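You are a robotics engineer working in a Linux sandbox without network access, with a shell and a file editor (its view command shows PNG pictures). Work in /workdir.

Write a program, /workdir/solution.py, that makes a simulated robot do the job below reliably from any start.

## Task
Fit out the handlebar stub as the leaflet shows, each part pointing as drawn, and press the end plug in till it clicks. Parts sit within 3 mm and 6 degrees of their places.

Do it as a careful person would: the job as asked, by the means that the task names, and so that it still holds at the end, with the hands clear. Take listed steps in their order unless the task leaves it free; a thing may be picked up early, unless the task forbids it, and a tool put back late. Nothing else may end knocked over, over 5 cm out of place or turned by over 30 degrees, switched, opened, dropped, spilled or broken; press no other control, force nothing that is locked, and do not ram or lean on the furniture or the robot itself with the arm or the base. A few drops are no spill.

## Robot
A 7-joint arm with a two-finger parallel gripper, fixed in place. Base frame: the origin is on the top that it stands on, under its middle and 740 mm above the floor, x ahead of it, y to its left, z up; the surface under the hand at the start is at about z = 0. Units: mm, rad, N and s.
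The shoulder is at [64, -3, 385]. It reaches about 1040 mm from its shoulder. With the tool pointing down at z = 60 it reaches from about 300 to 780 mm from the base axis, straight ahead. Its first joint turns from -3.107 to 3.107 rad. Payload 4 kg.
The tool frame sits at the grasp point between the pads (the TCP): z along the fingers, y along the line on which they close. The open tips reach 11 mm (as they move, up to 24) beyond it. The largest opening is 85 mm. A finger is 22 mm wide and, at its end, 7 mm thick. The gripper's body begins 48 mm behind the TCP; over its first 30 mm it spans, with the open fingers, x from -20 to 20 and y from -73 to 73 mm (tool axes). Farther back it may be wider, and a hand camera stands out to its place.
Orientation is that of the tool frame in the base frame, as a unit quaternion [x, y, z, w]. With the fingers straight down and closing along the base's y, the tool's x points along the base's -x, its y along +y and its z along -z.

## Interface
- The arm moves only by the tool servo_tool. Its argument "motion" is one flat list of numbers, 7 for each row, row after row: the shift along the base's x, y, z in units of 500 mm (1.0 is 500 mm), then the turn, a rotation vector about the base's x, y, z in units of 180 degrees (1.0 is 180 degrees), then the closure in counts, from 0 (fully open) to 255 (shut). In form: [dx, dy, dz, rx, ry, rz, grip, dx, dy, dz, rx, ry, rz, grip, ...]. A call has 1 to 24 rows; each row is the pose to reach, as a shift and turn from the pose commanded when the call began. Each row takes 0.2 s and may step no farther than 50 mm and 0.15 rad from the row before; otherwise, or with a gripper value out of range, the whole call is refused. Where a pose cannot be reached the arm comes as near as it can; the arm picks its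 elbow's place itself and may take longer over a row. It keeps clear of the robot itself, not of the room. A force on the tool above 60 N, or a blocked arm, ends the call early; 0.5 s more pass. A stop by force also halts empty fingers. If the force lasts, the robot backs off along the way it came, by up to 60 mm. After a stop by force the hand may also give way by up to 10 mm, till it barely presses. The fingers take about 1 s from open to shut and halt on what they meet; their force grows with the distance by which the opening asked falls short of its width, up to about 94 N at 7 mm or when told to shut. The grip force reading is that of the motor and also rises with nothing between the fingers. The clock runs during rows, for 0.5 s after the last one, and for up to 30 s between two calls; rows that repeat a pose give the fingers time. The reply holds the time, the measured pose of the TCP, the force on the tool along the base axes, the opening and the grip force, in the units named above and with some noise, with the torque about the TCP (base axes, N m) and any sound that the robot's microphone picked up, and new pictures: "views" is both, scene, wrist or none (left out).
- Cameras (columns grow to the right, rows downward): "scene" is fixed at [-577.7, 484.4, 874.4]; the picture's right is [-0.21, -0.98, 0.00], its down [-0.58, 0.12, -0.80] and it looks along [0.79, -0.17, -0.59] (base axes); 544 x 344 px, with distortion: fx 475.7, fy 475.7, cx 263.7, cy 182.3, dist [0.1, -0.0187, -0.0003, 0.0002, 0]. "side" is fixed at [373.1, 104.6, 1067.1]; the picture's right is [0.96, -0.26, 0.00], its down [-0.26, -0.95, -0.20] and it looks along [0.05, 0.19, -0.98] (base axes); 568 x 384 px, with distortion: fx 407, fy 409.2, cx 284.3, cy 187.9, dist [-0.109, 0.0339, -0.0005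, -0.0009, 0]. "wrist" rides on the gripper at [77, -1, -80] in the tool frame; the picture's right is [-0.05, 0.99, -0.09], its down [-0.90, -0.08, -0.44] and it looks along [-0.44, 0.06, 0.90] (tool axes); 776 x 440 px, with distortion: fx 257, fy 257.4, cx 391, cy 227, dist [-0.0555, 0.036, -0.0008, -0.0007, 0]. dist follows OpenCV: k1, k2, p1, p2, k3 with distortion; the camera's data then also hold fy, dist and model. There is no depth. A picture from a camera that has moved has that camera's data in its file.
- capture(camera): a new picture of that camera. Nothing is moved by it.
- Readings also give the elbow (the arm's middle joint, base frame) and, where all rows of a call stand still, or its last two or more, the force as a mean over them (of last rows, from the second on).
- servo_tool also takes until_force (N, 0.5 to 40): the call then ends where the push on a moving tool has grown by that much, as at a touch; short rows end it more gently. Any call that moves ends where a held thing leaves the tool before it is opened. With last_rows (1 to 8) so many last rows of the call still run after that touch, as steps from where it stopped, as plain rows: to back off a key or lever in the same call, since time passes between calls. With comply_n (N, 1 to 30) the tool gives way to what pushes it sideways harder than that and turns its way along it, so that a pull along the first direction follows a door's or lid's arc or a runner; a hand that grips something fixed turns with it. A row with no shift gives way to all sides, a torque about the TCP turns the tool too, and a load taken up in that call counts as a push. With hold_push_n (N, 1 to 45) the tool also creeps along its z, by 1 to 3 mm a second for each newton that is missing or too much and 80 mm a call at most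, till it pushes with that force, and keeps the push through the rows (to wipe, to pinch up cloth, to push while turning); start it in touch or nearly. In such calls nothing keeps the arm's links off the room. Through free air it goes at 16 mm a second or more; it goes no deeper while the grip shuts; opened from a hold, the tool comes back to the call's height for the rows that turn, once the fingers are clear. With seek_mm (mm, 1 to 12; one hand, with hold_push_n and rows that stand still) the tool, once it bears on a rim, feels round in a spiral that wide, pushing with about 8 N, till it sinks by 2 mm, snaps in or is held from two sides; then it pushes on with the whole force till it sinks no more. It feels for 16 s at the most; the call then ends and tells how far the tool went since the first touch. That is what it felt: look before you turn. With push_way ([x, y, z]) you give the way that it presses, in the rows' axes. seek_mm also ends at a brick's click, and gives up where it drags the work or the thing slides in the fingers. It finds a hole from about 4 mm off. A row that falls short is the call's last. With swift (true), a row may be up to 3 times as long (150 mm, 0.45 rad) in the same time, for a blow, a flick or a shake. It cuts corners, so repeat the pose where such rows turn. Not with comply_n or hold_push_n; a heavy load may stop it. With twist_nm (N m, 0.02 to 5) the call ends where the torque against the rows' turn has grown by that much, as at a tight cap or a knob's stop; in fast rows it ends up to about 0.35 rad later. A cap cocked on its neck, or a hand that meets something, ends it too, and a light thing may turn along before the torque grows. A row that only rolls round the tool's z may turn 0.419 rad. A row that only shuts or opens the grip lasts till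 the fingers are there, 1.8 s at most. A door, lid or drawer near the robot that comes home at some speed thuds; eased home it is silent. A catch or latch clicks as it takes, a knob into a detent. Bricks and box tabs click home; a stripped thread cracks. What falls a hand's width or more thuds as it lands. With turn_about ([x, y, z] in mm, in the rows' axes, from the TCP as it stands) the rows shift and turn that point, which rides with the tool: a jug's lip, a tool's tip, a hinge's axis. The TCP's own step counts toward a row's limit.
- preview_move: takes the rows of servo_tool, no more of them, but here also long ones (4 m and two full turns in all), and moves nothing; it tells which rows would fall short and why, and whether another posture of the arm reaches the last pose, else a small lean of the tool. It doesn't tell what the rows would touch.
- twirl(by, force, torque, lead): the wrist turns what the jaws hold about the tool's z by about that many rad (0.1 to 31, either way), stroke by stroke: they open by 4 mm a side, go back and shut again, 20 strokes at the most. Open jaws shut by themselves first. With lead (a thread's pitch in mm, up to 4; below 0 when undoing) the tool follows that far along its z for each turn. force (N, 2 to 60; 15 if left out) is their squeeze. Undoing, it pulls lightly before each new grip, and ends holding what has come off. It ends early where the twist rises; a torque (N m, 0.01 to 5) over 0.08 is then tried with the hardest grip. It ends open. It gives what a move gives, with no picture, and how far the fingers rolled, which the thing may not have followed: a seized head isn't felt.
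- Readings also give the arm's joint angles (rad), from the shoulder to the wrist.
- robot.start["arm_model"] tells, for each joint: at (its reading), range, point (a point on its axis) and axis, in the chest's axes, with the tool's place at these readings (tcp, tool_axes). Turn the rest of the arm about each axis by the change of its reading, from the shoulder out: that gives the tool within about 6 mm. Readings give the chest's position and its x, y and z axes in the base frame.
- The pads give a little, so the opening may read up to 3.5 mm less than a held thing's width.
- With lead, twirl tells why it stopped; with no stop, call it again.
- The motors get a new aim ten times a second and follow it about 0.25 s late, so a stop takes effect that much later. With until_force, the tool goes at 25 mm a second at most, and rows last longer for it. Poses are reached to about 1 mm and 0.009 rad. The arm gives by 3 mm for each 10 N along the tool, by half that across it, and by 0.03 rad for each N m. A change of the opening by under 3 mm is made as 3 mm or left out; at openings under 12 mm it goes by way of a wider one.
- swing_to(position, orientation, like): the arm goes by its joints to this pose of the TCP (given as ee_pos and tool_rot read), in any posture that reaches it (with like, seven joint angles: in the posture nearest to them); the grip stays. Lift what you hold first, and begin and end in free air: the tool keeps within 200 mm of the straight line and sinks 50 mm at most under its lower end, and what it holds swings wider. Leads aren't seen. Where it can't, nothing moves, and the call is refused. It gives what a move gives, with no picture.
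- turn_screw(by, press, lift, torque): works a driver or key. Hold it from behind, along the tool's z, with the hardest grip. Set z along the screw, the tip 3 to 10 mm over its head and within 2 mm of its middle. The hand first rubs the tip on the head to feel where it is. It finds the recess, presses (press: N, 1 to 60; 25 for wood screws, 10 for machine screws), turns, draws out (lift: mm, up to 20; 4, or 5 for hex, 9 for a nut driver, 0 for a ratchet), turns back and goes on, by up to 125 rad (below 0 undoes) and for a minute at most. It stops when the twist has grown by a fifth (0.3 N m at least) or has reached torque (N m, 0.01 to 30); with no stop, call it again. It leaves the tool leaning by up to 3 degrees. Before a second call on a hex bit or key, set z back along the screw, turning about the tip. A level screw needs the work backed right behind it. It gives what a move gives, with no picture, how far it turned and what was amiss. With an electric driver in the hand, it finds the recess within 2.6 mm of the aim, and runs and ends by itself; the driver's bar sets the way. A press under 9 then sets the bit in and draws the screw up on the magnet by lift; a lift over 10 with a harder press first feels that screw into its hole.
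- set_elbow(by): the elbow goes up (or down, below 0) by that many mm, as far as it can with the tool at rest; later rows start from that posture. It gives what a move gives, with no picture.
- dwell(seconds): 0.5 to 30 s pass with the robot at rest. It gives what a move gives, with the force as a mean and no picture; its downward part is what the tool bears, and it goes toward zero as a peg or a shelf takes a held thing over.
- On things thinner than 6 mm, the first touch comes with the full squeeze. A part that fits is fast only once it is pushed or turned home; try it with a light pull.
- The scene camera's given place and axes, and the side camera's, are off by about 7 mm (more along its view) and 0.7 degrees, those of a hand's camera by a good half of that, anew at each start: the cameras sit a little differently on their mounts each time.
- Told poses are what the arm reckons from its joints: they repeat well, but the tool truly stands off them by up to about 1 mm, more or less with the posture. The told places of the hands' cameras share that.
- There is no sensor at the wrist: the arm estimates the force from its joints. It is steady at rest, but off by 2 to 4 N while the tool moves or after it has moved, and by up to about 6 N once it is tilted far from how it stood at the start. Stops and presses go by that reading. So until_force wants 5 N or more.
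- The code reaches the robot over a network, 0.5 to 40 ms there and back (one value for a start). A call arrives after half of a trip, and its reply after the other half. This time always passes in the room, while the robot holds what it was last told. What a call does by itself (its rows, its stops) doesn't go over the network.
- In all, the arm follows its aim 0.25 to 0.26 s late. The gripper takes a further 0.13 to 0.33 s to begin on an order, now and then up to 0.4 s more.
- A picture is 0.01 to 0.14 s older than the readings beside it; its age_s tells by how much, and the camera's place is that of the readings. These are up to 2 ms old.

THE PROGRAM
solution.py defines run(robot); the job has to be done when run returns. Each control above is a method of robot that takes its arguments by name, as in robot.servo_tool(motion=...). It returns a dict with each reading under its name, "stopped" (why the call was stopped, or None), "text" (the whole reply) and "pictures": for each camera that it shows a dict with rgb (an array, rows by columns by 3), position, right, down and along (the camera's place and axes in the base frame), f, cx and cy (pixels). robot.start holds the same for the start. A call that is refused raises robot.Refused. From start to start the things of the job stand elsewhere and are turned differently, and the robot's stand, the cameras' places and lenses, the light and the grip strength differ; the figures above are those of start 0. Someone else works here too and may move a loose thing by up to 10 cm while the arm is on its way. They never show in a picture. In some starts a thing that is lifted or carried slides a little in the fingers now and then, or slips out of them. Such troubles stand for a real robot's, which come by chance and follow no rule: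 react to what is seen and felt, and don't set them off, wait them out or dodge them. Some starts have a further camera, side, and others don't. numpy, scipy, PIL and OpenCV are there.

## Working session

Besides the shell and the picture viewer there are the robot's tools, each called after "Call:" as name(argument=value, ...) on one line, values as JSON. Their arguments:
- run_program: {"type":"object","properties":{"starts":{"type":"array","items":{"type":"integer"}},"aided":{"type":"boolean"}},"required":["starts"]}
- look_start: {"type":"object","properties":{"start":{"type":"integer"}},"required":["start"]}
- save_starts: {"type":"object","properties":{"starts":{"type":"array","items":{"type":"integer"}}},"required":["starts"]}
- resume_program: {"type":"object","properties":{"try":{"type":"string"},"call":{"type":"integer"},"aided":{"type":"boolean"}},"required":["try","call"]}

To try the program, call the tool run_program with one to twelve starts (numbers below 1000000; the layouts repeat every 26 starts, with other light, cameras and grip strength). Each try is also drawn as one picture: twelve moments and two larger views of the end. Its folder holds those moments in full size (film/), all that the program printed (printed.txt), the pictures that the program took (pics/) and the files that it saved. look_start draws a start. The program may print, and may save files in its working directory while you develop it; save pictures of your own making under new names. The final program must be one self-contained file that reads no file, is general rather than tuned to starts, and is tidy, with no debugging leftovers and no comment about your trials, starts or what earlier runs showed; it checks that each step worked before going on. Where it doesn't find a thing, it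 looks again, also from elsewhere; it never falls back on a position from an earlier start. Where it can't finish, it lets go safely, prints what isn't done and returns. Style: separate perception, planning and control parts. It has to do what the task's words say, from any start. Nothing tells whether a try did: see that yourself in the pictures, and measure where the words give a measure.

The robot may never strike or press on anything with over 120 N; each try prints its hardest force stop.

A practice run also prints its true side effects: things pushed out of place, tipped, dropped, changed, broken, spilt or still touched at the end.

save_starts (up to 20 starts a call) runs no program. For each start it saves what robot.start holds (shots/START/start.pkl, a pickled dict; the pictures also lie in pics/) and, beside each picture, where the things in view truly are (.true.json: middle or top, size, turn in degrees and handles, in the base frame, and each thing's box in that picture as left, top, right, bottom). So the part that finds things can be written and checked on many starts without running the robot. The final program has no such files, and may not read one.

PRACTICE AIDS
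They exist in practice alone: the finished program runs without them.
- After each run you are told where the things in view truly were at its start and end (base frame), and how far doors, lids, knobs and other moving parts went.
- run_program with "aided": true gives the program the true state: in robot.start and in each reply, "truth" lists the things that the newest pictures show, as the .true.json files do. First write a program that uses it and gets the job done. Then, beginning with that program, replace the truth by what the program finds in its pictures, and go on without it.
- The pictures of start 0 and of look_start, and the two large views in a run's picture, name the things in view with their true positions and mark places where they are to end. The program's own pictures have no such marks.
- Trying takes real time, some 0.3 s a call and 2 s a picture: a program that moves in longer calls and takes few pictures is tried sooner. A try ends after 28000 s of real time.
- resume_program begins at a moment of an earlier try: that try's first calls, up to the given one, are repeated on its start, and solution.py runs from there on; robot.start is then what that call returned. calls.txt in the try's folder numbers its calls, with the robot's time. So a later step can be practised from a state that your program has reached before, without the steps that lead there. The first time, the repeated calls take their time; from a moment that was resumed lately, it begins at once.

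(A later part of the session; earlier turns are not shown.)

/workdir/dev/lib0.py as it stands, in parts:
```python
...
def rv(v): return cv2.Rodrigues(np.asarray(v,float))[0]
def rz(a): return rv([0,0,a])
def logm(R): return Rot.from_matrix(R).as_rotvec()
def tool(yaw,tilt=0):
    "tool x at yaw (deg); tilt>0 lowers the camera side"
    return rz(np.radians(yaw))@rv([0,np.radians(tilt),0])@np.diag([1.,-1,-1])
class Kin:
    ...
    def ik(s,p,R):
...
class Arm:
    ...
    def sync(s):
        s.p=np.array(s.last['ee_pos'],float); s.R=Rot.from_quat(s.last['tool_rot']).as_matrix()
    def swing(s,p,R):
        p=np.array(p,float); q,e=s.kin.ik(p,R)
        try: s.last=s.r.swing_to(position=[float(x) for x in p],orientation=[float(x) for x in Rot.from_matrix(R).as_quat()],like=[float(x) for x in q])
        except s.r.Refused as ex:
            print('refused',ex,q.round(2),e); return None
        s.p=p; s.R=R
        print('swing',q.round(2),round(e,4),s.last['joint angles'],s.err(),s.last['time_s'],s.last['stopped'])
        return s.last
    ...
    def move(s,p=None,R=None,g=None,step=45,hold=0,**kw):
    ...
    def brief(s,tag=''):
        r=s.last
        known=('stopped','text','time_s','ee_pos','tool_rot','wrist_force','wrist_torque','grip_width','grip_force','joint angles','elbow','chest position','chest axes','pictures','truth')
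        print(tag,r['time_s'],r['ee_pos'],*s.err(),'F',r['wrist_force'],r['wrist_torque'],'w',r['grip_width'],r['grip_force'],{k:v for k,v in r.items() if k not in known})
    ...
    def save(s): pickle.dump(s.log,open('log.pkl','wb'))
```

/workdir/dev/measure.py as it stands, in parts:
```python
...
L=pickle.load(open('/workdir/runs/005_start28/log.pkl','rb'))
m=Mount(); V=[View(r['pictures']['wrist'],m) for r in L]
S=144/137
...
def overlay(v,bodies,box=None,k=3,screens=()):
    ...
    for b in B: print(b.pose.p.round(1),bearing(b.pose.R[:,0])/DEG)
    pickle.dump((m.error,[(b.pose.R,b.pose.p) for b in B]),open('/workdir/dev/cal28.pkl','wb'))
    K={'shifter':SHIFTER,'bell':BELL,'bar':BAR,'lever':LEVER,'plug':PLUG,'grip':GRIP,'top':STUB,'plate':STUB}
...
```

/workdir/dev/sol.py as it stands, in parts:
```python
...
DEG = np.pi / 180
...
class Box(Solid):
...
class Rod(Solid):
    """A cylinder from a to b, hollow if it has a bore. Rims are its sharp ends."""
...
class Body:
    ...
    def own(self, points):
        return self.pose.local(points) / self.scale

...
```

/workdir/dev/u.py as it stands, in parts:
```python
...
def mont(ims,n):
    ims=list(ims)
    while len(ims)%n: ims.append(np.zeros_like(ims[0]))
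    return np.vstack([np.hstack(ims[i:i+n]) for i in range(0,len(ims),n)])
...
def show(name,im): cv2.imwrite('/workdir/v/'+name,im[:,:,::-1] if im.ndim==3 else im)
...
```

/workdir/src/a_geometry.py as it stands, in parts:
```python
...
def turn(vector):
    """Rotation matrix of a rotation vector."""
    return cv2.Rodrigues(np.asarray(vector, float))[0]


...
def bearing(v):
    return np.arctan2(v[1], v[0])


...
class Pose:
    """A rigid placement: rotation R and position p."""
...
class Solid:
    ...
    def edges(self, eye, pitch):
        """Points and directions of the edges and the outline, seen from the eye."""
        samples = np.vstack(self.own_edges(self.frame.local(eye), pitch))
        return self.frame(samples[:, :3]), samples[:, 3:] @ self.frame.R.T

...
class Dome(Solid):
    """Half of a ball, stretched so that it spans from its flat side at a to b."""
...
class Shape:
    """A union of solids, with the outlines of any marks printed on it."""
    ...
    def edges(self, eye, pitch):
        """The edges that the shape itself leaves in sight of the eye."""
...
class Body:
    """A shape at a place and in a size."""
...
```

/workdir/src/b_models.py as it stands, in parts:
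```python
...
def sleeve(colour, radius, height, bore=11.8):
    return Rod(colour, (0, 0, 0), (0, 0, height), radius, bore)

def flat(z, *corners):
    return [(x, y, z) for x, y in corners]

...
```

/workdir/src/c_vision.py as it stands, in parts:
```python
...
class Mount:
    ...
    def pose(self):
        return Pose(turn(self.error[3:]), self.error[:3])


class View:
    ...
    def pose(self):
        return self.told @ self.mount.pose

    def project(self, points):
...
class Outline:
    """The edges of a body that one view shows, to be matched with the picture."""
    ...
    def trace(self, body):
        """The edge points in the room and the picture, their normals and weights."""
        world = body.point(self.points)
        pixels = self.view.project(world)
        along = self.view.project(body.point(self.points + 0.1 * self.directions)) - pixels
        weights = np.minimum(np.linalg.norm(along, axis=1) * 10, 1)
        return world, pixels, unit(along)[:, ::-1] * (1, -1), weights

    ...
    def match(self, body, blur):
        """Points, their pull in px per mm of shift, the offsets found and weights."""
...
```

View /workdir/v/a.jpg

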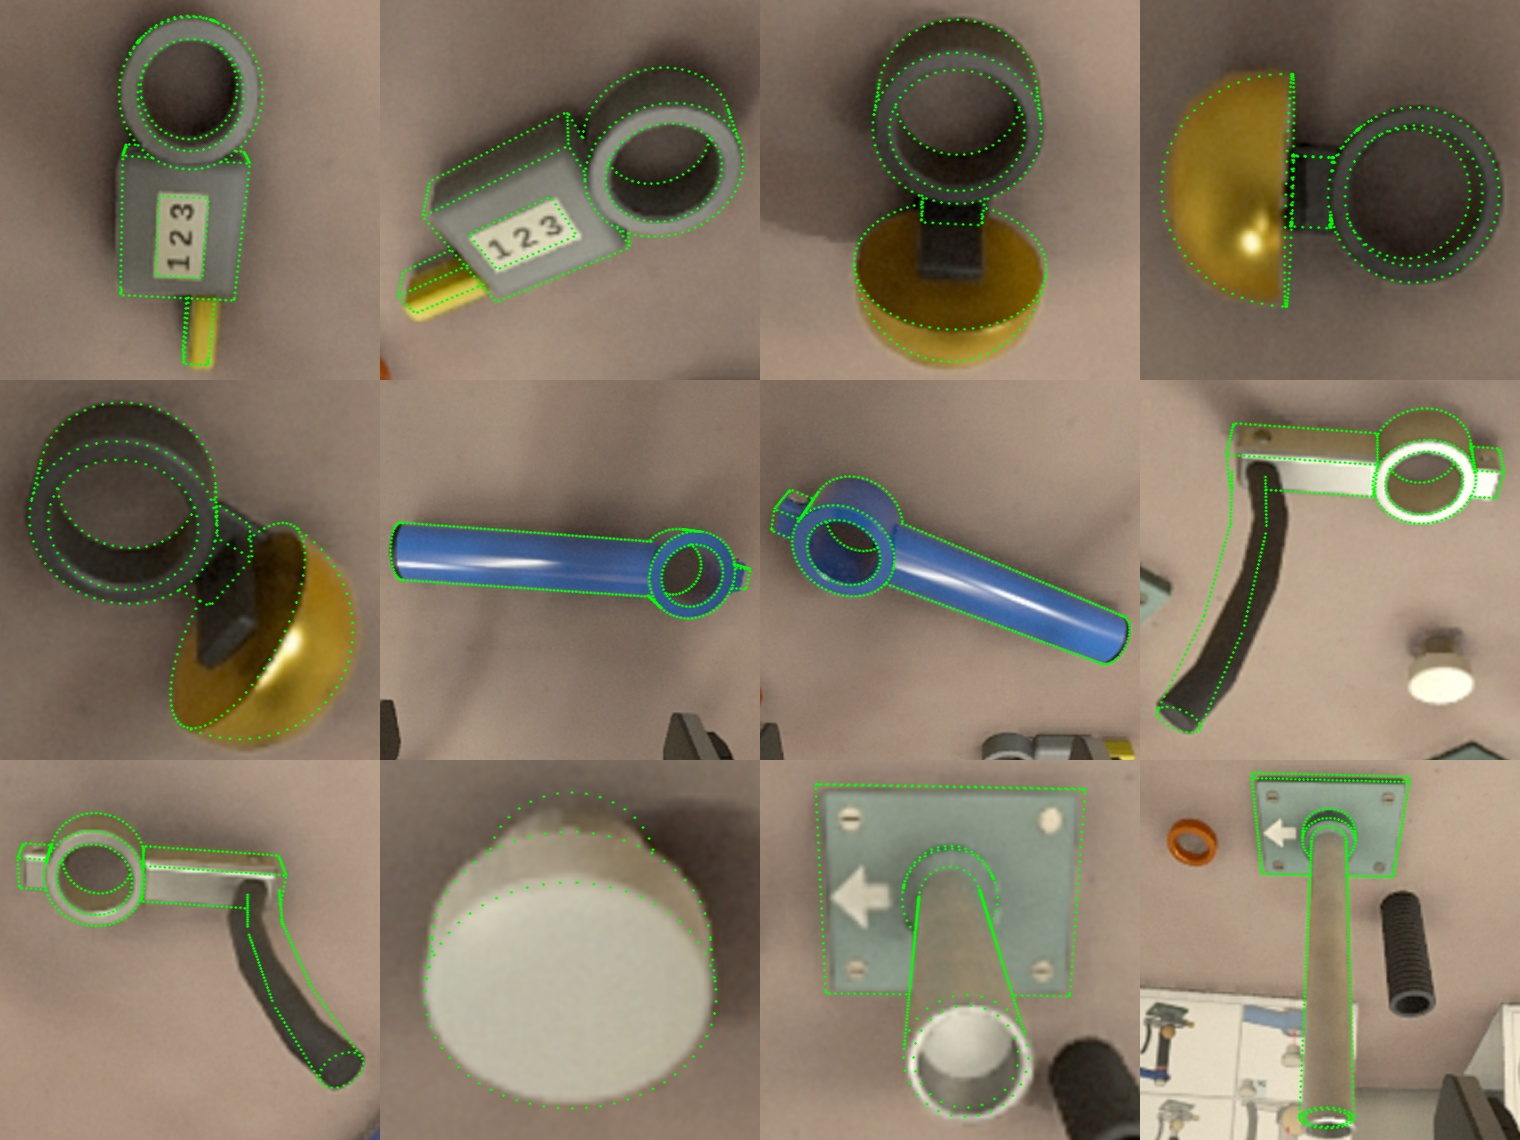

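```bash
cd /workdir; cat > dev/dims.py <<'E'
from measure import *
from scipy.spatial import cKDTree
def arrow(z,a,b,c,w,h): return flat(z,(a,-w),(b,-w),(b,-h),(c,0),(b,h),(b,w),(a,w))
F={
'shifter':(lambda r,h,b,x0,x1,w,z1,e,y0,y1,z2,z3,l0,l1,lw: Shape(sleeve("grey",r,h,b),Box("grey",(x0,x1),(-w,w),(0.5,z1)),Box("yellow",(e,x0),(y0,y1),(z2,z3)),marks=[flat(z1+.5,(l0,-lw),(l1,-lw),(l1,lw),(l0,lw))]),[16,14,11.8,-50,-14,14.5,13,-71.5,-10,-4,4,13,-44,-23,6]),
'lever':(lambda r,h,b,l,lw,lz0,lz1,a,aw,az,x0,x1,x2,x3,x4,z1,z2,z3,z4,rr: Shape(sleeve("steel",r,h,b),Box("steel",(l,-15),(-lw,lw),(lz0,lz1)),Box("steel",(15,a),(-aw,aw),(0.5,az)),Rod("black",(x0,0,14),(x1,0,z1),rr,rims=()),Rod("black",(x1,0,z1),(x2,0,z2),rr,rims=()),Rod("black",(x2,0,z2),(x3,0,z3),rr,rims=()),Rod("black",(x3,0,z3),(x4,0,z4),rr,rims=(1,))),[15.8,16,11.8,-24,5,2,14,58,6,16,50,47,48,52,59,32,60,85,103,4.7]),
'bell':(lambda r,h,b,w,nz,py,pz,y0,y1,y2,zc,R: Shape(sleeve("black",r,h,b),Box("black",(-w,w),(y0,-14),(0.5,nz)),Box("black",(-w,w),(y0,py),(nz,pz)),Rod("brass",(0,y0,zc),(0,y1,zc),R,rims=(0,)),DomeN("brass",(0,y1,zc),(0,y2,zc),R)),[14.7,12,11.8,6,9,-17,24,-21,-26,-41,21,18]),
'ring':(lambda r,h,b: Shape(sleeve("o",r,h,b)),[16,10.2,11.8]),
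'grip':(lambda r,h,b: Shape(sleeve("o",r,h,b)),[15.5,95.3,11.8]),
'bar':(lambda r,h,b,l,lw,z0,z1,e,za,zb,rr: Shape(sleeve("blue",r,h,b),Box("blue",(l,-16),(-lw,lw),(z0,z1)),Rod("blue",(13,0,za),(e,0,zb),rr,rims=(1,))),[16.5,24,11.8,-24,4,4,20,113,12,11,11]),
'plug':(lambda r,z0,z1,r2: Shape(Rod("white",(0,0,z0),(0,0,z1),r),Rod("white",(0,0,0),(0,0,z0),r2,rims=(0,))),[14,15,23,8.5]),
'stub':(lambda a,b,h,cr,ch,r,bo,top,a0,a1,a2,aw,ah: Shape(Box("teal",(-a,a),(-b,b),(0,h)),Rod("teal",(0,0,h),(0,0,ch),cr),Rod("steel",(0,0,ch),(0,0,top),r,bo),marks=[arrow(h,a0,a1,a2,aw,ah)]),[45,35,6,17,16,11.1,9.3,202,22,32,43,4.5,10]),
}
class DomeN(Dome):
    def own_edges(s,e,p): return Dome.own_edges(s,e,p)[1:]
names=['shifter','lever','bell','ring','grip','ring','bar','plug','stub']
err,poses=pickle.load(open('/workdir/dev/cal28.pkl','rb')); m.error[:]=err
poses=[Pose(*p) for p in poses]
D={k:np.array(v[1],float) for k,v in F.items()}
off0={};n=len(names)*3
for k in F: off0[k]=n; n+=len(D[k])
nv=n; n+=len(V)*6; n+=8
told=[v.told for v in V]; dv=np.zeros((len(V),6)); f0=V[0].focus.copy(); df=0
for blur in [3,2,2,1.5,1.5,1,1,1,0.7,0.7,0.7,0.7]:
    B=[Body(F[k][0](*D[k]),p,S) for k,p in zip(names,poses)]
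    H=np.eye(n)*0.3; g=np.zeros(n); ss=sw=0
    for i,k in enumerate(names):
        pert=[F[k][0](*(D[k]+0.02*e)) for e in np.eye(len(D[k]))]
        for j,v in enumerate(V):
            if np.linalg.norm(B[i].middle-v.pose.p)>(330 if k!='stub' else 420): continue
            O=Outline(B[i],v,[b for b in B if b is not B[i]])
            if len(O.points)<10: continue
            w,pull,off,wt=O.match(B[i],blur); J=np.zeros((len(w),n)); C=v.pose
            wt=wt*(v.project(w)[:,1]<270)
            J[:,3*i:3*i+2]=pull[:,:2]; J[:,3*i+2]=np.cross(w-B[i].pose.p,pull)[:,2]/100
            J[:,-8]=pull[:,2]; J[:,-6:-3]=-pull@C.R; J[:,-3:]=-np.cross(w-C.p,pull)@C.R/100
            _,px,nn,_=O.trace(B[i]); J[:,-7]=((px-v.centre)*nn).sum(1)/100
            J[:,nv+6*j:nv+6*j+3]=-pull; J[:,nv+6*j+3:nv+6*j+6]=-np.cross(w-C.p,pull)/100
            pitch=1.5 if np.linalg.norm(B[i].middle-C.p)/v.focus[0]<0.9 else 2.5
            for a,sh in enumerate(pert):
                P,T=sh.edges(B[i].own(C.p),pitch); d,ii=cKDTree(P).query(O.points)
                J[:,off0[k]+a]=np.where(d<0.06,(((P[ii]-O.points)/0.02*S@B[i].pose.R.T)*pull).sum(1),0)
            H+=J.T@(J*wt[:,None]); g+=J.T@(wt*off); ss+=wt@off**2; sw+=wt.sum()
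    pw=np.tile([8,8,8,150,150,150],len(V)); ii=np.arange(nv,nv+6*len(V)); H[ii,ii]+=pw; g[ii]-=pw*dv.ravel()
    d=np.linalg.solve(H,g)
    for i in range(len(B)): poses[i]=Pose(turn(Z*d[3*i+2]/100)@poses[i].R,poses[i].p+[d[3*i],d[3*i+1],d[-8]])
    m.error+=np.r_[d[-6:-3],d[-3:]/100]; dv+=d[ii].reshape(-1,6); df+=d[-7]/100
    for k in F: D[k]+=np.clip(d[off0[k]:off0[k]+len(D[k])],-1.5,1.5)
    for j,v in enumerate(V): v.told=Pose(turn(dv[j,3:]/100)@told[j].R,told[j].p+dv[j,:3]); v.focus=f0*(1+df)
    print(blur,np.sqrt(ss/sw).round(3),m.error[:3].round(2),(m.error[3:]/DEG).round(2),poses[0].p[2].round(2),df)
np.set_printoptions(suppress=True,linewidth=200)
for k in F: print(k,dict(zip(F[k][0].__code__.co_varnames,D[k].round(2).tolist())))
print(dv[:,:3].std(0),dv[:,3:].std(0)/100/DEG)
for p in poses: print(p.p.round(1),round(bearing(p.R[:,0])/DEG,1),end='; ')
K={'top':'stub','plate':'stub'}
ims=[overlay(V[j],[B[names.index(K.get(L[j]['name'],L[j]['name']))]]) for j in (1,3,5,7,11,13,15,19)]
show('a.jpg',mont(ims,4))
E
cd dev; time python3 dims.py
```

```text
3 1.125 [ 2.06 -0.48 -3.73] [-0.04 -0.16  0.17] -9.27 0.00047565749984936284
2 0.794 [ 2.14 -0.7  -3.56] [-0.06 -0.19  0.16] -9.09 0.0004851176043665466
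2 0.672 [ 2.2  -0.65 -3.55] [-0.07 -0.2   0.15] -8.73 0.001041904711063962
1.5 0.586 [ 2.23 -0.59 -3.53] [-0.05 -0.21  0.15] -8.61 0.0009698427547060313
1.5 0.57 [ 2.25 -0.51 -3.58] [-0.04 -0.21  0.15] -8.51 0.0010900217442702048
1 0.521 [ 2.26 -0.43 -3.6 ] [-0.03 -0.22  0.15] -8.44 0.0010546477981116993
1 0.511 [ 2.26 -0.39 -3.61] [-0.02 -0.22  0.15] -8.38 0.00113274081781796
1 0.508 [ 2.26 -0.38 -3.63] [-0.02 -0.22  0.15] -8.36 0.0012521345866212735
0.7 0.474 [ 2.26 -0.37 -3.59] [-0.01 -0.22  0.15] -8.36 0.0012752741003034434
0.7 0.464 [ 2.26 -0.38 -3.58] [-0.01 -0.22  0.15] -8.38 0.0013733316674793645
0.7 0.459 [ 2.25 -0.4  -3.58] [-0.   -0.22  0.15] -8.41 0.0014850533646309705
0.7 0.46 [ 2.24 -0.4  -3.58] [ 0.   -0.22  0.15] -8.43 0.0016220628213010247
shifter {'r': 15.37, 'h': 12.7, 'b': 11.2, 'x0': -48.28, 'x1': -14.55, 'w': 14.99, 'z1': 13.12, 'e': -70.91, 'y0': -11.63, 'y1': -5.2, 'z2': 2.41, 'z3': 12.53, 'l0': -44.1, 'l1': -21.83, 'lw': 6.13}
lever {'r': 15.7, 'h': 14.99, 'b': 11.44, 'l': -22.54, 'lw': 5.55, 'lz0': 1.78, 'lz1': 12.78, 'a': 57.57, 'aw': 6.37, 'az': 14.57, 'x0': 49.73, 'x1': 44.86, 'x2': 45.78, 'x3': 52.75, 'x4': 59.64, 'z1': 34.66, 'z2': 59.19, 'z3': 89.43, 'z4': 101.42, 'rr': 4.92}
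bell {'r': 14.88, 'h': 10.72, 'b': 11.39, 'w': 5.77, 'nz': 2.38, 'py': -18.83, 'pz': 24.72, 'y0': -21.98, 'y1': -27.59, 'y2': -40.54, 'zc': 20.7, 'R': 17.38}
ring {'r': 15.86, 'h': 8.9, 'b': 11.42}
grip {'r': 15.34, 'h': 93.74, 'b': 11.26}
bar {'r': 16.44, 'h': 22.78, 'b': 11.17, 'l': -22.83, 'lw': 5.67, 'z0': 5.69, 'z1': 17.1, 'e': 113.3, 'za': 10.82, 'zb': 9.89, 'rr': 11.06}
plug {'r': 13.9, 'z0': 12.99, 'z1': 20.97, 'r2': 8.19}
stub {'a': 44.46, 'b': 34.54, 'h': 6.33, 'cr': 16.93, 'ch': 17.77, 'r': 11.01, 'bo': 10.65, 'top': 202.51, 'a0': 21.41, 'a1': 30.68, 'a2': 44.21, 'aw': 5.1, 'ah': 12.24}
[0.1583485  0.20153091 0.26585758] [0.03938064 0.02517074 0.03383512]
[600.7 252.8  -8.4] -46.8; [336.4 147.6  -8.4] 42.7; [719.7 321.5  -8.4] -171.0; [670.9 104.5  -8.4] 133.8; [336.8 372.5  -8.4] -112.2; [496.2 321.7  -8.4] -12.4; [541.8 100.   -8.4] 109.8; [246.4 208.2  -8.4] -142.3; [400.4 303.9  -8.4] 3.7; 
real	0m15.956s
user	0m31.375s
sys	0m0.240s
```

View /workdir/v/a.jpg

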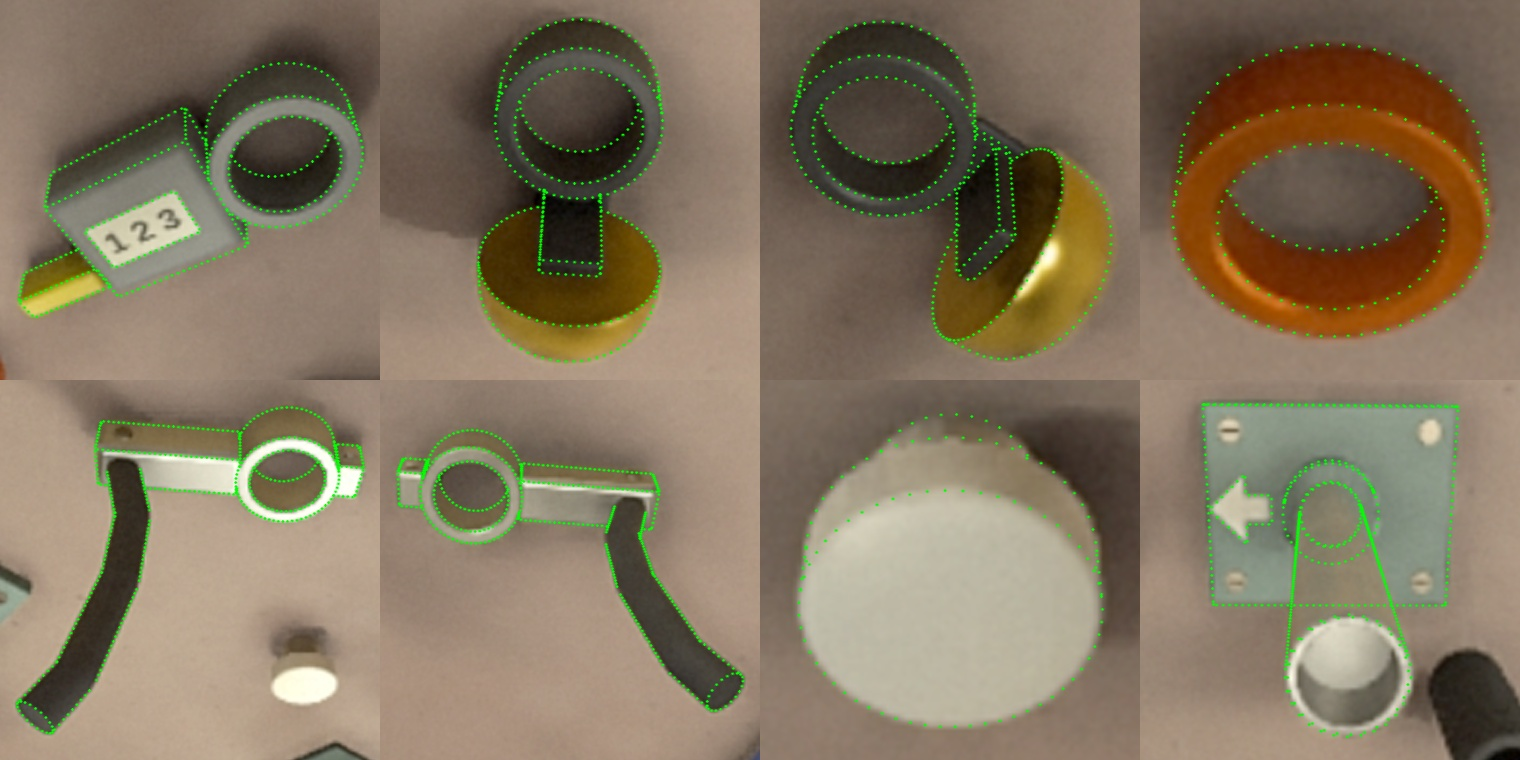

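```bash
cd /workdir; cat dev/lib0.py > solution.py; cat >> solution.py <<'E'
S=144/138; Z0=-9.0
def counts(w): return float(np.interp(w,[0,13.1,31.1,52.4,85.1],[255,215,160,100,0]))
def tip(w): return 24-57.15*(1-np.sqrt(1-((w/2-6.2)/57.15)**2))
def run(robot):
    a=Arm(robot)
    stub=np.array([400.4,303.9,Z0]); sy=3.7; top=Z0+204.5*S
    def exact(p,R,**kw):
        a.move(p,R,hold=1)
        for i in range(2):
            e=np.array(a.last['ee_pos'])-p; w=logm(Rot.from_quat(a.last['tool_rot']).as_matrix()@R.T)
            print('   err',e.round(2),np.degrees(w).round(2))
            a.move(a.p-e,rv(-w)@a.R,hold=1,**(kw if i else {}))
        e=np.array(a.last['ee_pos'])-p; print('   err',e.round(2))
    # name, pos, yaw, lowest pad corner in part frame, tool yaw rel, tilt, width, seat
    J=[('shifter',(600.7,252.8),-46.8,(-39,0,1.5),180,24,30,18.4),
       ('lever',(336.4,147.6),42.7,(41,0,74),180,0,10,32.4),
       ('bell',(719.7,321.5),-171,(0,-29,6),-90,29,35,48.4),
       ('ring',(496.2,321.7),-90,(11,0,1.5),0,0,32,60.4),
       ('grip',(336.8,372.5),-90,(11,0,72),0,0,31,70.4),
       ('ring',(670.9,104.5),0,(11,0,1.5),0,0,32,165.4),
       ('bar',(541.8,100),109.8,(22,0,3),180,0,22,175.4),
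       ('plug',(246.4,208.2),40,(11,0,14),0,0,28,191),
       ]
    for name,pos,yaw,corner,ty,tilt,w,seat in J:
        print('=====',name)
        Rg=tool(ty,tilt); pg=np.array(corner)*S-Rg@[11,0,tip(w*S)]
        def tcp(p,yaw): Rp=rz(np.radians(yaw)); return np.array(p)+Rp@pg,Rp@Rg
        p,R=tcp([*pos,Z0],yaw)
        if a.kin.ik(p,R)[1]>1e-3: print('no reach'); continue
        hi=np.array([p[0],p[1],p[2]+240])
        if a.swing(hi,R) is None: continue
        a.move(p+[0,0,45],g=counts(w*S+22),hold=1,views='wrist')
        a.move(p,step=20); exact(p,R); a.brief('at')
        a.move(g=counts(w*S-6),hold=1,views='both'); a.brief('grip')
        a.move(hi,views='wrist',hold=1); a.brief('lift')
        p,R=tcp([*stub[:2],top+30],sy)
        if a.swing(p,R) is None: return
        p,R=tcp([*stub[:2],top+5],sy)
        exact(p,R,views='both'); a.brief('over')
        a.move(a.p-[0,0,20],step=3,until_force=7,views='wrist'); a.brief('in')
        if a.last['stopped']:
            a.move(hold=1); a.brief('rest')
            if name=='plug':
                a.move(hold=10,hold_push_n=44,views='wrist'); a.brief('push'); a.sync()
            else:
                a.move(hold=1,hold_push_n=8,seek_mm=3,push_way=[0,0,-1],views='wrist'); a.brief('seek'); a.sync()
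        if name!='plug':
            p,R=tcp([*stub[:2],max(Z0+seat*S-2,top-66 if name=='ring' else 0)],sy)
            a.move([a.p[0],a.p[1],p[2]],step=20,until_force=8,views='both'); a.brief('down')
        a.move(g=counts(w*S+12),hold=1,views='both'); a.brief('open')
        a.move(a.p-R[:,2]*40); a.move([a.p[0],a.p[1],320],views='both',hold=1); a.brief('up')
        print([ (t['name'],t['centre'],t['yaw'],t['tilt'],t['foot_top_z']) for t in a.last['truth'] if np.hypot(*(t['centre'][:2]-stub[:2]))<70])
        a.save()
E
```

```text
(no output)
```

Call:
run_program(starts=[28], aided=true)

```text
start 28: the program ran to its end; ended at 265 s after 124 calls; force stops 1, the hardest at 76 N; side effects: none; picture: runs/007_start28/film.png
truly, at the start (base frame, mm): gear shifter middle [580.0, 274.0, -2.0], turned -47.0 degrees; brake lever middle [352.0, 162.0, 46.0], turned 43.0 degrees; brass bell middle [717.0, 334.0, 12.0], turned -171.0 degrees; lock ring middle [670.0, 104.0, -4.0], turned 131.0 degrees; rubber grip middle [336.0, 372.0, 41.0], turned -132.0 degrees; lock ring middle [496.0, 321.0, -4.0], turned -14.0 degrees; blue bar end middle [525.0, 144.0, 3.0], turned 110.0 degrees; end plug middle [246.0, 208.0, 3.0], turned -142.0 degrees; brass thumb nut middle [111.0, 275.0, 107.0], turned 4.0 degrees; handlebar leaflet middle [583.0, 604.0, 134.0], turned -2.0 degrees; clamping flange middle [111.0, 275.0, 93.0], turned 4.0 degrees; felt wheel middle [111.0, 275.0, 79.0], turned 4.0 degrees; worn wheel middle [111.0, 275.0, 60.0], turned 4.0 degrees
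truly, at the end (base frame, mm): gear shifter middle [370.0, 303.0, 22.0], turned 2.0 degrees; brake lever middle [421.0, 297.0, 84.0], turned -17.0 degrees; brass bell middle [717.0, 334.0, 12.0], turned -171.0 degrees; lock ring middle [474.0, 438.0, 8.0], turned 51.0 degrees; rubber grip middle [400.0, 304.0, 106.0], turned -41.0 degrees; lock ring middle [400.0, 304.0, 51.0], turned 93.0 degrees; blue bar end middle [448.0, 306.0, 168.0], turned 3.0 degrees; end plug middle [400.0, 304.0, 204.0], turned -179.0 degrees; brass thumb nut middle [111.0, 275.0, 107.0], turned 4.0 degrees; clamping flange middle [111.0, 275.0, 93.0], turned 4.0 degrees; felt wheel middle [111.0, 275.0, 79.0], turned 4.0 degrees; worn wheel middle [111.0, 275.0, 60.0], turned 4.0 degrees; handlebar leaflet middle [583.0, 604.0, 134.0], turned -2.0 degrees
'stops so far': '1, the hardest at 76 N'}
swing [ 0.73  0.48  0.    1.68 -0.    0.98 -0.66] 0.0001 [0.726, 0.485, 0.003, 1.677, -0.002, 0.981, -0.653] (array([ 0.3, -0.4, -0.3]), array([-0.  ,  0.11,  0.2 ])) 253.3 None
   err [-0.08 -0.33  0.12] [0.   0.   0.31]
   err [-0.08 -0.33  0.12] [ 0.    0.   -0.15]
   err [ 0.22  1.27 -0.18]
over 256.1 [401.1, 305.2, 247.2] [0.1 0.6 0.1] [-0.    0.11  0.02] F [-0.8, -1.6, -2.1] [0.33, 0.02, 0.11] w 29.2 42.3 {"joints allow a turn about the tool's z of": [3.316, -4.712], 'stops so far': '1, the hardest at 76 N'}
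STOP stopped in row 5: the force on the tool changed by as much as was asked; the commanded pose now lies on the row's line, as far along as the tool got []
in 257.6 [400.9, 303.6, 240.5] [0. 0. 0.] [0. 0. 0.] F [-0.5, -0.6, -0.6] [0.01, -0.01, 0.1] w 29.2 41.9 {"joints allow a turn about the tool's z of": [3.316, -4.712], 'stops so far': '1, the hardest at 76 N', 'stopped in row 5': "the force on the tool changed by as much as was asked; the commanded pose now lies on the row's line, as far along as the tool got"}
rest 258.5 [400.9, 303.8, 240.6] [0.  0.2 0.1] [-0.23 -0.01 -0.11] F [0.2, -2.8, -0.5] [-0.07, -0.05, 0.1] w 29.2 41.8 {'mean force': [-0.19, -1.55, -0.68], "joints allow a turn about the tool's z of": [3.316, -4.712], 'stops so far': '1, the hardest at 76 N'}
push 261.2 [402.7, 304.1, 219.7] [  1.8   0.5 -20.8] [ 0.24 -0.34  0.  ] F [-6.0, -9.0, 34.0] [-0.42, 0.32, 0.27] w 29.2 39.6 {'mean force': [-6.27, -8.77, 29.02], "joints allow a turn about the tool's z of": [3.316, -4.712], 'heard': 'snap', 'stops so far': '1, the hardest at 76 N'}
open 263.0 [402.6, 304.0, 219.3] [-0.1 -0.1 -0.4] [-0.11 -0.   -0.  ] F [-0.9, 0.8, -1.2] [-0.26, 0.17, 0.15] w 41.6 0.3 {'mean force': [-0.81, 0.48, -1.09], "joints allow a turn about the tool's z of": [3.316, -4.712], 'stops so far': '1, the hardest at 76 N'}
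up 264.8 [400.9, 304.4, 301.8] [ -1.8   0.3 -18.2] [-0.24  0.34 -0.  ] F [-0.3, -0.4, -1.5] [0.08, 0.28, -0.06] w 41.6 0.0 {"joints allow a turn about the tool's z of": [3.316, -4.712], 'stops so far': '1, the hardest at 76 N'}
[('gear shifter', [370.0, 303.0, 22.0], 2.0, 0, [14.0, 29.0]), ('brake lever', [421.0, 297.0, 84.0], -17.0, 0, [29.0, 139.0]), ('rubber grip', [400.0, 304.0, 106.0], -41.0, 0, [56.0, 156.0]), ('lock ring', [400.0, 304.0, 51.0], 93.0, 0, [46.0, 56.0]), ('blue bar end', [448.0, 306.0, 168.0], 3.0, 1, [154.0, 183.0]), ('end plug', [400.0, 304.0, 204.0], -179.0, 0, [192.0, 216.0])]
```

```bash
cd /workdir; grep -v '^swing\|^\[(' runs/007_start28/printed.txt | sed -e 's/"joints allow[^]]*\],\?//; s/.stops so far.*N.//; s/; the commanded pose now lies.*got//; s/the force on the tool changed by as much as was asked/UF/; s/.mean force.: //' | grep -v '^at\|^up\|^rest' | cut -c1-260 | awk '/err/{printf "%s", $0; next} {print}' | sed 's/   err//g; s/  */ /g' | head -75
```

```text
===== shifter
 [-0.16 0.08 -0.35] [ 0.03 -0.18 -0.16] [ 0.14 -0.12 -0.15] [-0.15 0.2 0.27] [0.04 0.58 0.35]grip 11.4 [573.4, 282.1, 18.7] [ 0.1 0. -0. ] [-0.12 -0.29 -0.2 ] F [-1.3, 0.8, -1.6] [-0.23, -0.14, 0.0] w 33.6 57.9 {[-1.33, 0.86, -1.57], }
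lift 13.3 [573.1, 282.0, 258.4] [-0.2 -0. 0.2] [ 0.13 -0. -0.16] F [-1.2, 1.0, -1.9] [-0.11, -0.11, -0.02] w 33.6 57.4 {}
 [-0.1 0.29 -0.14] [ 0.13 -0.01 0.08] [ 0.3 -0.21 0.36] [-0.22 -0.16 0.12] [ 0.2 0.09 -0.04]over 18.8 [360.6, 301.4, 236.6] [0.4 0.2 0.2] [ 0.14 -0.17 -0.18] F [-2.8, 0.5, -1.3] [-0.05, -0.19, -0.07] w 33.6 58.0 {}
in 20.7 [359.8, 301.3, 216.3] [-0.4 0.1 -0.1] [ 0.14 -0.17 -0.18] F [-1.8, 0.5, 0.1] [-0.13, -0.06, 0.11] w 33.6 57.9 {}
STOP stopped in row 10: UF []
down 28.6 [359.9, 301.5, 41.5] [0. 0. 0.] [0. 0. 0.] F [-1.6, 1.0, 0.7] [-0.17, -0.07, -0.03] w 33.6 57.3 { 'stopped in row 10': "UF"}
open 29.9 [359.9, 301.5, 41.5] [0. 0. 0.] [0. 0. 0.] F [-1.4, 1.0, 0.3] [-0.18, -0.06, -0.03] w 43.2 0.0 {[-1.47, 0.98, 0.43], }
===== lever
 [-0.13 0.13 0.09] [ 0.04 -0.11 0.12] [-0.13 0.13 0.09] [ 0.04 -0.11 0.12] [-0.13 0.13 -0.01]grip 54.6 [375.8, 184.2, 92.1] [-0.4 0.4 0.1] [-0.15 0.07 -0.16] F [0.1, 0.4, -0.6] [-0.24, 0.33, 0.0] w 10.8 53.4 {[0.08, 0.54, -0.66], }
lift 56.5 [375.6, 183.9, 332.2] [-0.3 -0.2 -0. ] [-0.04 0.11 -0.16] F [-0.2, 0.3, -1.9] [-0.08, 0.14, 0.01] w 10.8 53.9 {}
 [-0.27 -0.37 0.1 ] [ 0.11 0. -0.15] [0.73 0.13 0.1 ] [ 0.23 0.01 -0.15] [-0.27 -0.27 -0. ]over 75.4 [453.8, 307.1, 310.6] [ 0.2 -0.5 0.2] [ 0. -0.11 0.13] F [-0.4, 0.2, -1.5] [0.07, 0.33, 0.08] w 10.8 53.5 {}
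STOP stopped in row 3: UF []
in 76.5 [453.7, 307.9, 310.3] [0. 0. 0.] [0. 0. 0.] F [-1.2, 0.4, -1.7] [0.03, 0.18, -0.07] w 10.8 53.6 { 'stopped in row 3': "UF"}
seek 86.7 [452.5, 307.2, 230.6] [ -1.2 -0.7 -79.7] [ 0.44 0.59 -0. ] F [-0.2, -0.1, -1.5] [0.0, 0.08, 0.12] w 10.8 53.5 {[-0.26, 0.47, -0.36], 'the tool went since the first touch': [-1.7, -0.9, -79.6]}
STOP stopped in row 6: UF []
down 91.6 [452.7, 307.3, 131.4] [0. 0. 0.] [0. 0. 0.] F [-0.2, 0.3, 1.4] [0.04, 0.06, 0.16] w 10.8 54.1 { 'stopped in row 6': "UF"}
open 92.9 [452.2, 307.1, 131.2] [-0.5 -0.2 -0.2] [0. 0. 0.] F [-0.7, -0.3, 0.9] [-0.16, 0.06, 0.12] w 22.4 0.0 {[-0.28, 0.14, 1.01], }
===== bell
no reach
===== ring
 [-0.4 -0.02 0.11] [-0.08 0.08 -0. ] [-0.4 -0.02 0.01] [-0.08 0.08 -0. ] [0.7 0.48 0.01]grip 117.1 [496.8, 321.6, 15.7] [-0.2 0.3 0.2] [-0.16 -0.16 -0. ] F [-0.7, 0.3, -2.1] [-0.11, 0.04, 0.09] w 32.4 35.0 {[-0.78, 0.31, -2.19], }
lift 119.2 [496.5, 321.3, 256.5] [0.3 0.1 0.9] [-0.08 -0.08 -0. ] F [-0.3, -0.1, -0.5] [0.04, 0.08, 0.16] w 32.4 35.1 {}
 [-0.28 -0.03 -0.48] [ 0. -0.11 0.08] [ 0.12 -0.13 0.72] [ 0.12 -0.11 0.08] [ 0.02 0.07 -0.28]over 127.1 [400.9, 304.0, 233.7] [-0.1 -0.1 -0.1] [-0. 0.11 0.25] F [-0.8, 0.5, -0.4] [0.1, 0.08, 0.16] w 32.4 33.0 {}
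in 129.0 [400.3, 303.7, 213.4] [-0.7 -0.4 -0.4] [-0.01 0.23 0.25] F [-3.7, -0.6, 0.2] [-0.03, 0.01, 0.12] w 32.4 32.8 {}
down 131.6 [400.4, 303.8, 162.5] [-0.6 -0.3 -0.5] [-0.12 0.23 0.25] F [-4.5, -0.6, -2.1] [-0.15, 0.01, 0.25] w 32.4 33.5 {}
open 132.9 [400.9, 303.6, 163.0] [-0.1 -0.5 0. ] [ 0.12 -0.23 0.02] F [-0.7, 0.2, -2.6] [-0.15, 0.11, 0.16] w 45.2 0.1 {[-1.79, -0.04, -2.45], 'heard': 'thud'}
===== grip
 [ 0.3 -0.32 0.05] [-0.24 -0.24 -0.16] [-0.1 -0.12 -0.15] [ 0.32 0. -0.16] [ 0.1 -0.02 -0.15]grip 148.7 [336.5, 372.8, 89.7] [-0.1 0.3 0.3] [-0.24 0.08 0.16] F [0.0, -0.2, -1.0] [-0.05, 0.26, -0.04] w 26.8 18.1 {[-0.04, -0.18, -0.75], }
lift 150.6 [336.6, 371.8, 329.9] [-0.2 -0.2 0.6] [ 0. -0.16 0.08] F [-0.6, 0.0, -2.4] [0.0, 0.12, 0.06] w 28.0 6.9 {}
 [ 0.12 -0.13 -0.04] [-0.23 0.11 -0.15] [-0.28 -0.23 -0.44] [ 0.23 -0.11 0.2 ] [-0.28 -0.23 0.56]over 159.3 [400.6, 303.7, 308.2] [-0.4 -0.6 0.1] [ 0.23 -0.11 0.25] F [-0.3, 0.8, -1.8] [-0.21, 0.11, 0.06] w 28.0 6.8 {}
in 161.2 [401.2, 304.0, 289.2] [ 0.2 -0.3 1.1] [ 0.12 -0.23 0.25] F [-1.1, -0.1, 0.3] [0.02, 0.08, 0.2] w 28.0 8.9 {}
STOP stopped in row 2: UF []
down 162.8 [401.6, 303.6, 274.1] [0. 0. 0.] [0. 0. 0.] F [-0.5, -0.3, -1.9] [-0.04, 0.14, 0.17] w 27.6 6.6 { 'stopped in row 2': "UF"}
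open 164.3 [401.5, 304.4, 274.9] [-0.1 0.8 0.8] [-0. 0.11 0. ] F [-0.3, 0.1, -1.5] [-0.01, 0.12, 0.16] w 44.8 0.0 {[-0.63, 0.15, -1.57], }
===== ring
 [ 0.02 -0.2 0.11] [-0.11 0. -0.11] [ 0.02 -0.2 0.11] [-0.11 0. -0.11] [-0.48 0.7 0.11]grip 175.6 [671.4, 104.9, 15.0] [ 0.1 0. -0.4] [0.11 0.23 0.12] F [0.6, 0.1, -0.8] [-0.29, 0.25, 0.08] w 33.2 41.2 {[0.51, 0.22, -0.76], }
lift 177.6 [671.2, 104.5, 256.4] [-0.2 0. 0.8] [0.11 0.23 0.12] F [-1.0, 0.0, -1.0] [-0.16, 0.19, -0.01] w 33.2 40.6 {}
 [27.32 -4.13 21.12] [ 1.97 -0.51 -1.98]STOP stopped in row 2: the force on the tool passed its limit at 76 N (the readings are from after the stop); the commanded pose is now the measured one []
 [26.02 -2.63 16.82] [ 1.95 0.06 -1.29] [20.82 1.37 13.72]over 182.7 [421.7, 305.3, 247.7] [20.8 1.4 13.7] [ 0.69 -0.09 -1.18] F [30.8, 4.3, 12.4] [-0.06, 1.63, -0.26] w 32.8 46.2 { }
STOP stopped in row 3: UF []
in 183.8 [422.1, 305.1, 247.8] [0. 0. 0.] [0. 0. 0.] F [2.4, 1.8, -1.6] [0.1, 0.42, 0.2] w 32.8 43.9 { , 'stopped in row 3': "UF"}
seek 194.8 [425.6, 304.9, 167.6] [ 3.5 -0.2 -80.2] [-0.49 -8.15 -0.98] F [-1.0, 0.9, -0.2] [0.02, 0.2, 0.16] w 32.4 36.6 {[0.7, 1.2, 2.03], 'the tool went since the first touch': [3.7, -0.1, -80.1], 'heard': 'thud', }
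down 196.1 [425.7, 304.3, 186.7] [ 0.1 -0.6 0.5] [0. 0. 0.] F [-0.5, 0.9, -0.4] [-0.11, 0.22, -0.13] w 32.4 37.3 { }
open 197.4 [425.7, 304.3, 186.7] [ 0.1 -0.6 0.5] [0. 0. 0.] F [-0.4, 0.9, -0.3] [-0.11, 0.22, -0.13] w 45.6 0.1 {[-0.4, 0.87, -0.35], }
===== bar
 [ 0.1 -0.15 0.01] [ 0.03 -0.16 -0.1 ] [ 0. -0.15 0.01] [ 0.03 -0.16 -0.1 ] [ 0. -0.15 -0.09]grip 210.3 [530.3, 131.8, 17.8] [ 0.1 -0.4 -0.1] [-0.09 0.07 0.2 ] F [-0.1, -0.5, -0.4] [0.2, 0.06, 0.04] w 23.2 44.9 {[-0.16, -0.44, -0.56], }
lift 212.2 [529.6, 132.0, 258.9] [-0.7 0.1 1. ] [0. 0. 0.2] F [-1.0, 0.0, -3.0] [-0.07, 0.0, 0.06] w 23.2 44.4 { }
 [-0.39 -0.39 -0.18] [ 0. 0. -0.15] [ 0.61 0.11 -0.58] [ 0. 0. -0.15] [ 0.11 -0.09 0.62]over 227.2 [434.4, 306.0, 236.9] [ 0.3 -0.4 -0.1] [0. 0. 0.02] F [-2.0, 0.6, -0.8] [-0.16, -0.08, 0.04] w 23.2 44.5 { }
in 229.1 [434.4, 306.3, 216.9] [ 0.3 -0.1 -0.1] [0. 0. 0.02] F [-0.2, 1.5, -0.6] [-0.19, 0.08, 0.12] w 23.2 44.8 { }
down 230.3 [434.3, 306.1, 199.3] [ 0.2 -0.3 0.4] [0. 0. 0.02] F [0.6, 0.8, 0.5] [-0.21, 0.17, 0.06] w 23.2 44.3 { }
open 231.7 [434.3, 306.1, 199.1] [ 0.2 -0.3 0.2] [0. 0. 0.13] F [0.7, 0.8, 0.7] [-0.24, 0.19, 0.07] w 35.2 0.0 {[0.7, 0.81, 0.68], }
===== plug
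 [-0.07 -0.11 0.01] [ 0. 0. -0.23] [-0.07 -0.11 0.01] [0. 0. 0.24] [-0.07 -0.11 -0.09]grip 249.2 [246.7, 208.4, 29.0] [-0.2 -0.3 0. ] [ 0. 0. -0.22] F [-0.3, 1.2, -0.5] [-0.06, 0.22, 0.13] w 29.2 42.6 {[-0.3, 1.19, -0.6], }
lift 251.1 [246.7, 208.7, 269.2] [-0.1 0.2 0.2] [ 0. 0. -0.22] F [-0.1, 0.1, -1.4] [-0.03, 0.32, -0.05] w 29.2 41.8 { }
 [-0.08 -0.33 0.12] [0. 0. 0.31] [-0.08 -0.33 0.12] [ 0. 0. -0.15] [ 0.22 1.27 -0.18]over 256.1 [401.1, 305.2, 247.2] [0.1 0.6 0.1] [-0. 0.11 0.02] F [-0.8, -1.6, -2.1] [0.33, 0.02, 0.11] w 29.2 42.3 { }
STOP stopped in row 5: UF []
in 257.6 [400.9, 303.6, 240.5] [0. 0. 0.] [0. 0. 0.] F [-0.5, -0.6, -0.6] [0.01, -0.01, 0.1] w 29.2 41.9 { , 'stopped in row 5': "UF"}
push 261.2 [402.7, 304.1, 219.7] [ 1.8 0.5 -20.8] [ 0.24 -0.34 0. ] F [-6.0, -9.0, 34.0] [-0.42, 0.32, 0.27] w 29.2 39.6 {[-6.27, -8.77, 29.02], 'heard': 'snap', }
open 263.0 [402.6, 304.0, 219.3] [-0.1 -0.1 -0.4] [-0.11 -0. -0. ] F [-0.9, 0.8, -1.2] [-0.26, 0.17, 0.15] w 41.6 0.3 {[-0.81, 0.48, -1.09], }
```

View /workdir/runs/007_start28/film.png

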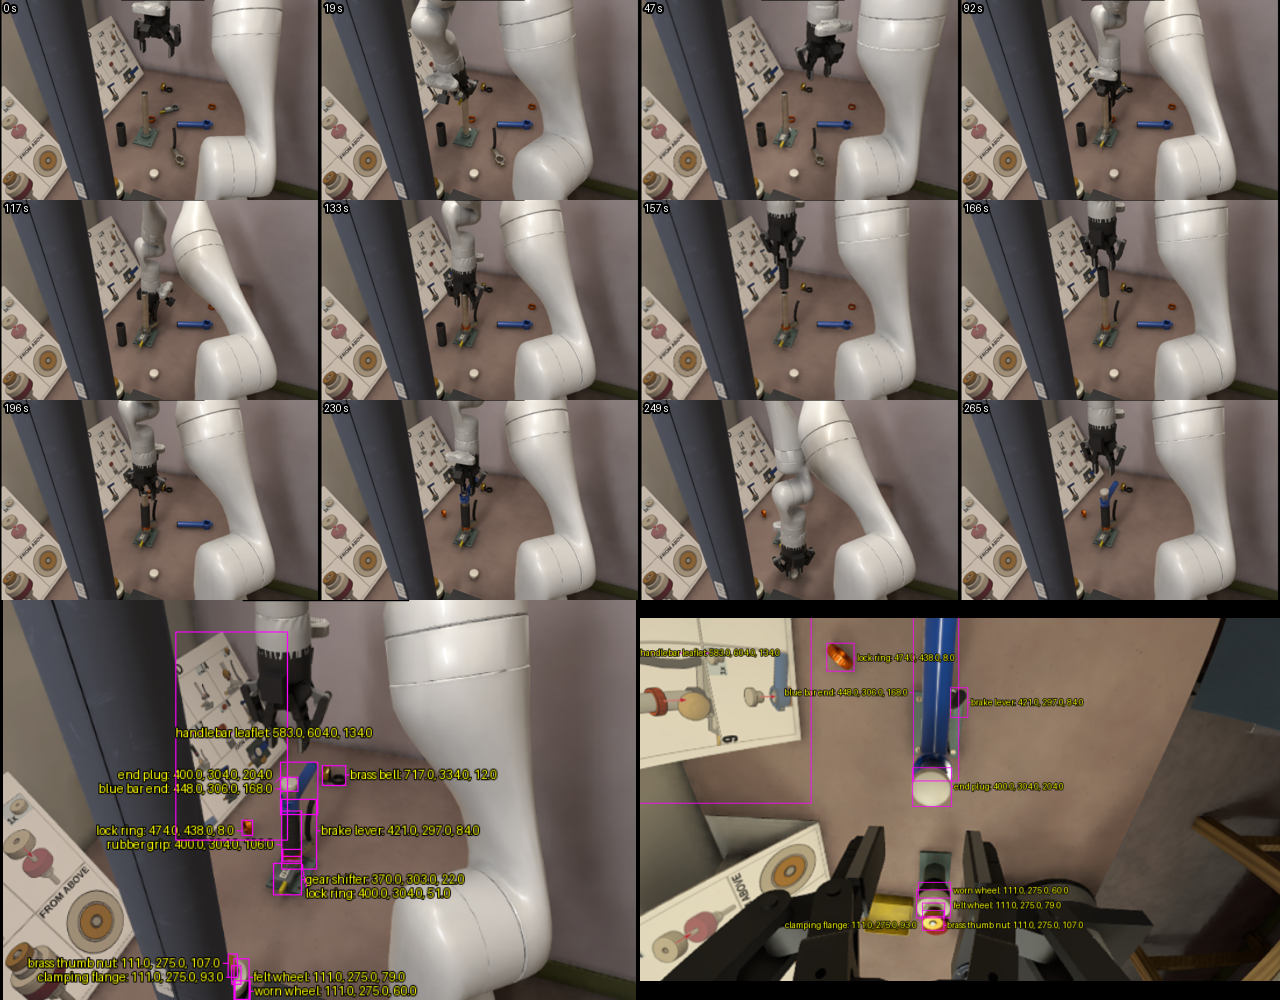

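```bash
cd /workdir; grep '^\[(' runs/007_start28/printed.txt | cut -c1-135; grep '^up' runs/007_start28/printed.txt | grep -o "^up [0-9.]*\|heard.*" | tr '\n' ' '; python3 - <<'E'
import sys; sys.path.insert(0,'dev')
from u import *
L=pickle.load(open('runs/007_start28/log.pkl','rb'))
ims=[r['pictures']['wrist']['rgb'][20:420,190:590] for r in L if r['time_s'] in (18.8,28.6,75.4,91.6,127.1,159.3,227.2,256.1)]
show('a.jpg',(255*(mont(ims,4)/255.)**0.75).astype(np.uint8))
E
```

```text
[('gear shifter', [370.0, 302.0, 21.0], 3.0, 3, [12.0, 30.0])]
[('gear shifter', [370.0, 302.0, 22.0], 3.0, 0, [14.0, 29.0]), ('brake lever', [424.0, 305.0, 84.0], 3.0, 2, [27.0, 140.0])]
[('gear shifter', [370.0, 303.0, 22.0], 1.0, 0, [14.0, 29.0]), ('brake lever', [421.0, 294.0, 84.0], -24.0, 2, [27.0, 140.0]), ('lock r
[('gear shifter', [370.0, 303.0, 22.0], 1.0, 0, [14.0, 29.0]), ('brake lever', [421.0, 294.0, 84.0], -24.0, 2, [27.0, 140.0]), ('rubber
[('gear shifter', [370.0, 303.0, 22.0], 2.0, 0, [14.0, 29.0]), ('brake lever', [421.0, 297.0, 84.0], -17.0, 0, [29.0, 139.0]), ('rubber
[('gear shifter', [370.0, 303.0, 22.0], 2.0, 0, [14.0, 29.0]), ('brake lever', [421.0, 297.0, 84.0], -17.0, 0, [29.0, 139.0]), ('rubber
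[('gear shifter', [370.0, 303.0, 22.0], 2.0, 0, [14.0, 29.0]), ('brake lever', [421.0, 297.0, 84.0], -17.0, 0, [29.0, 139.0]), ('rubber
up 32.7 up 95.2 up 135.1 up 165.9 up 199.6 up 233.5 up 264.8 
```

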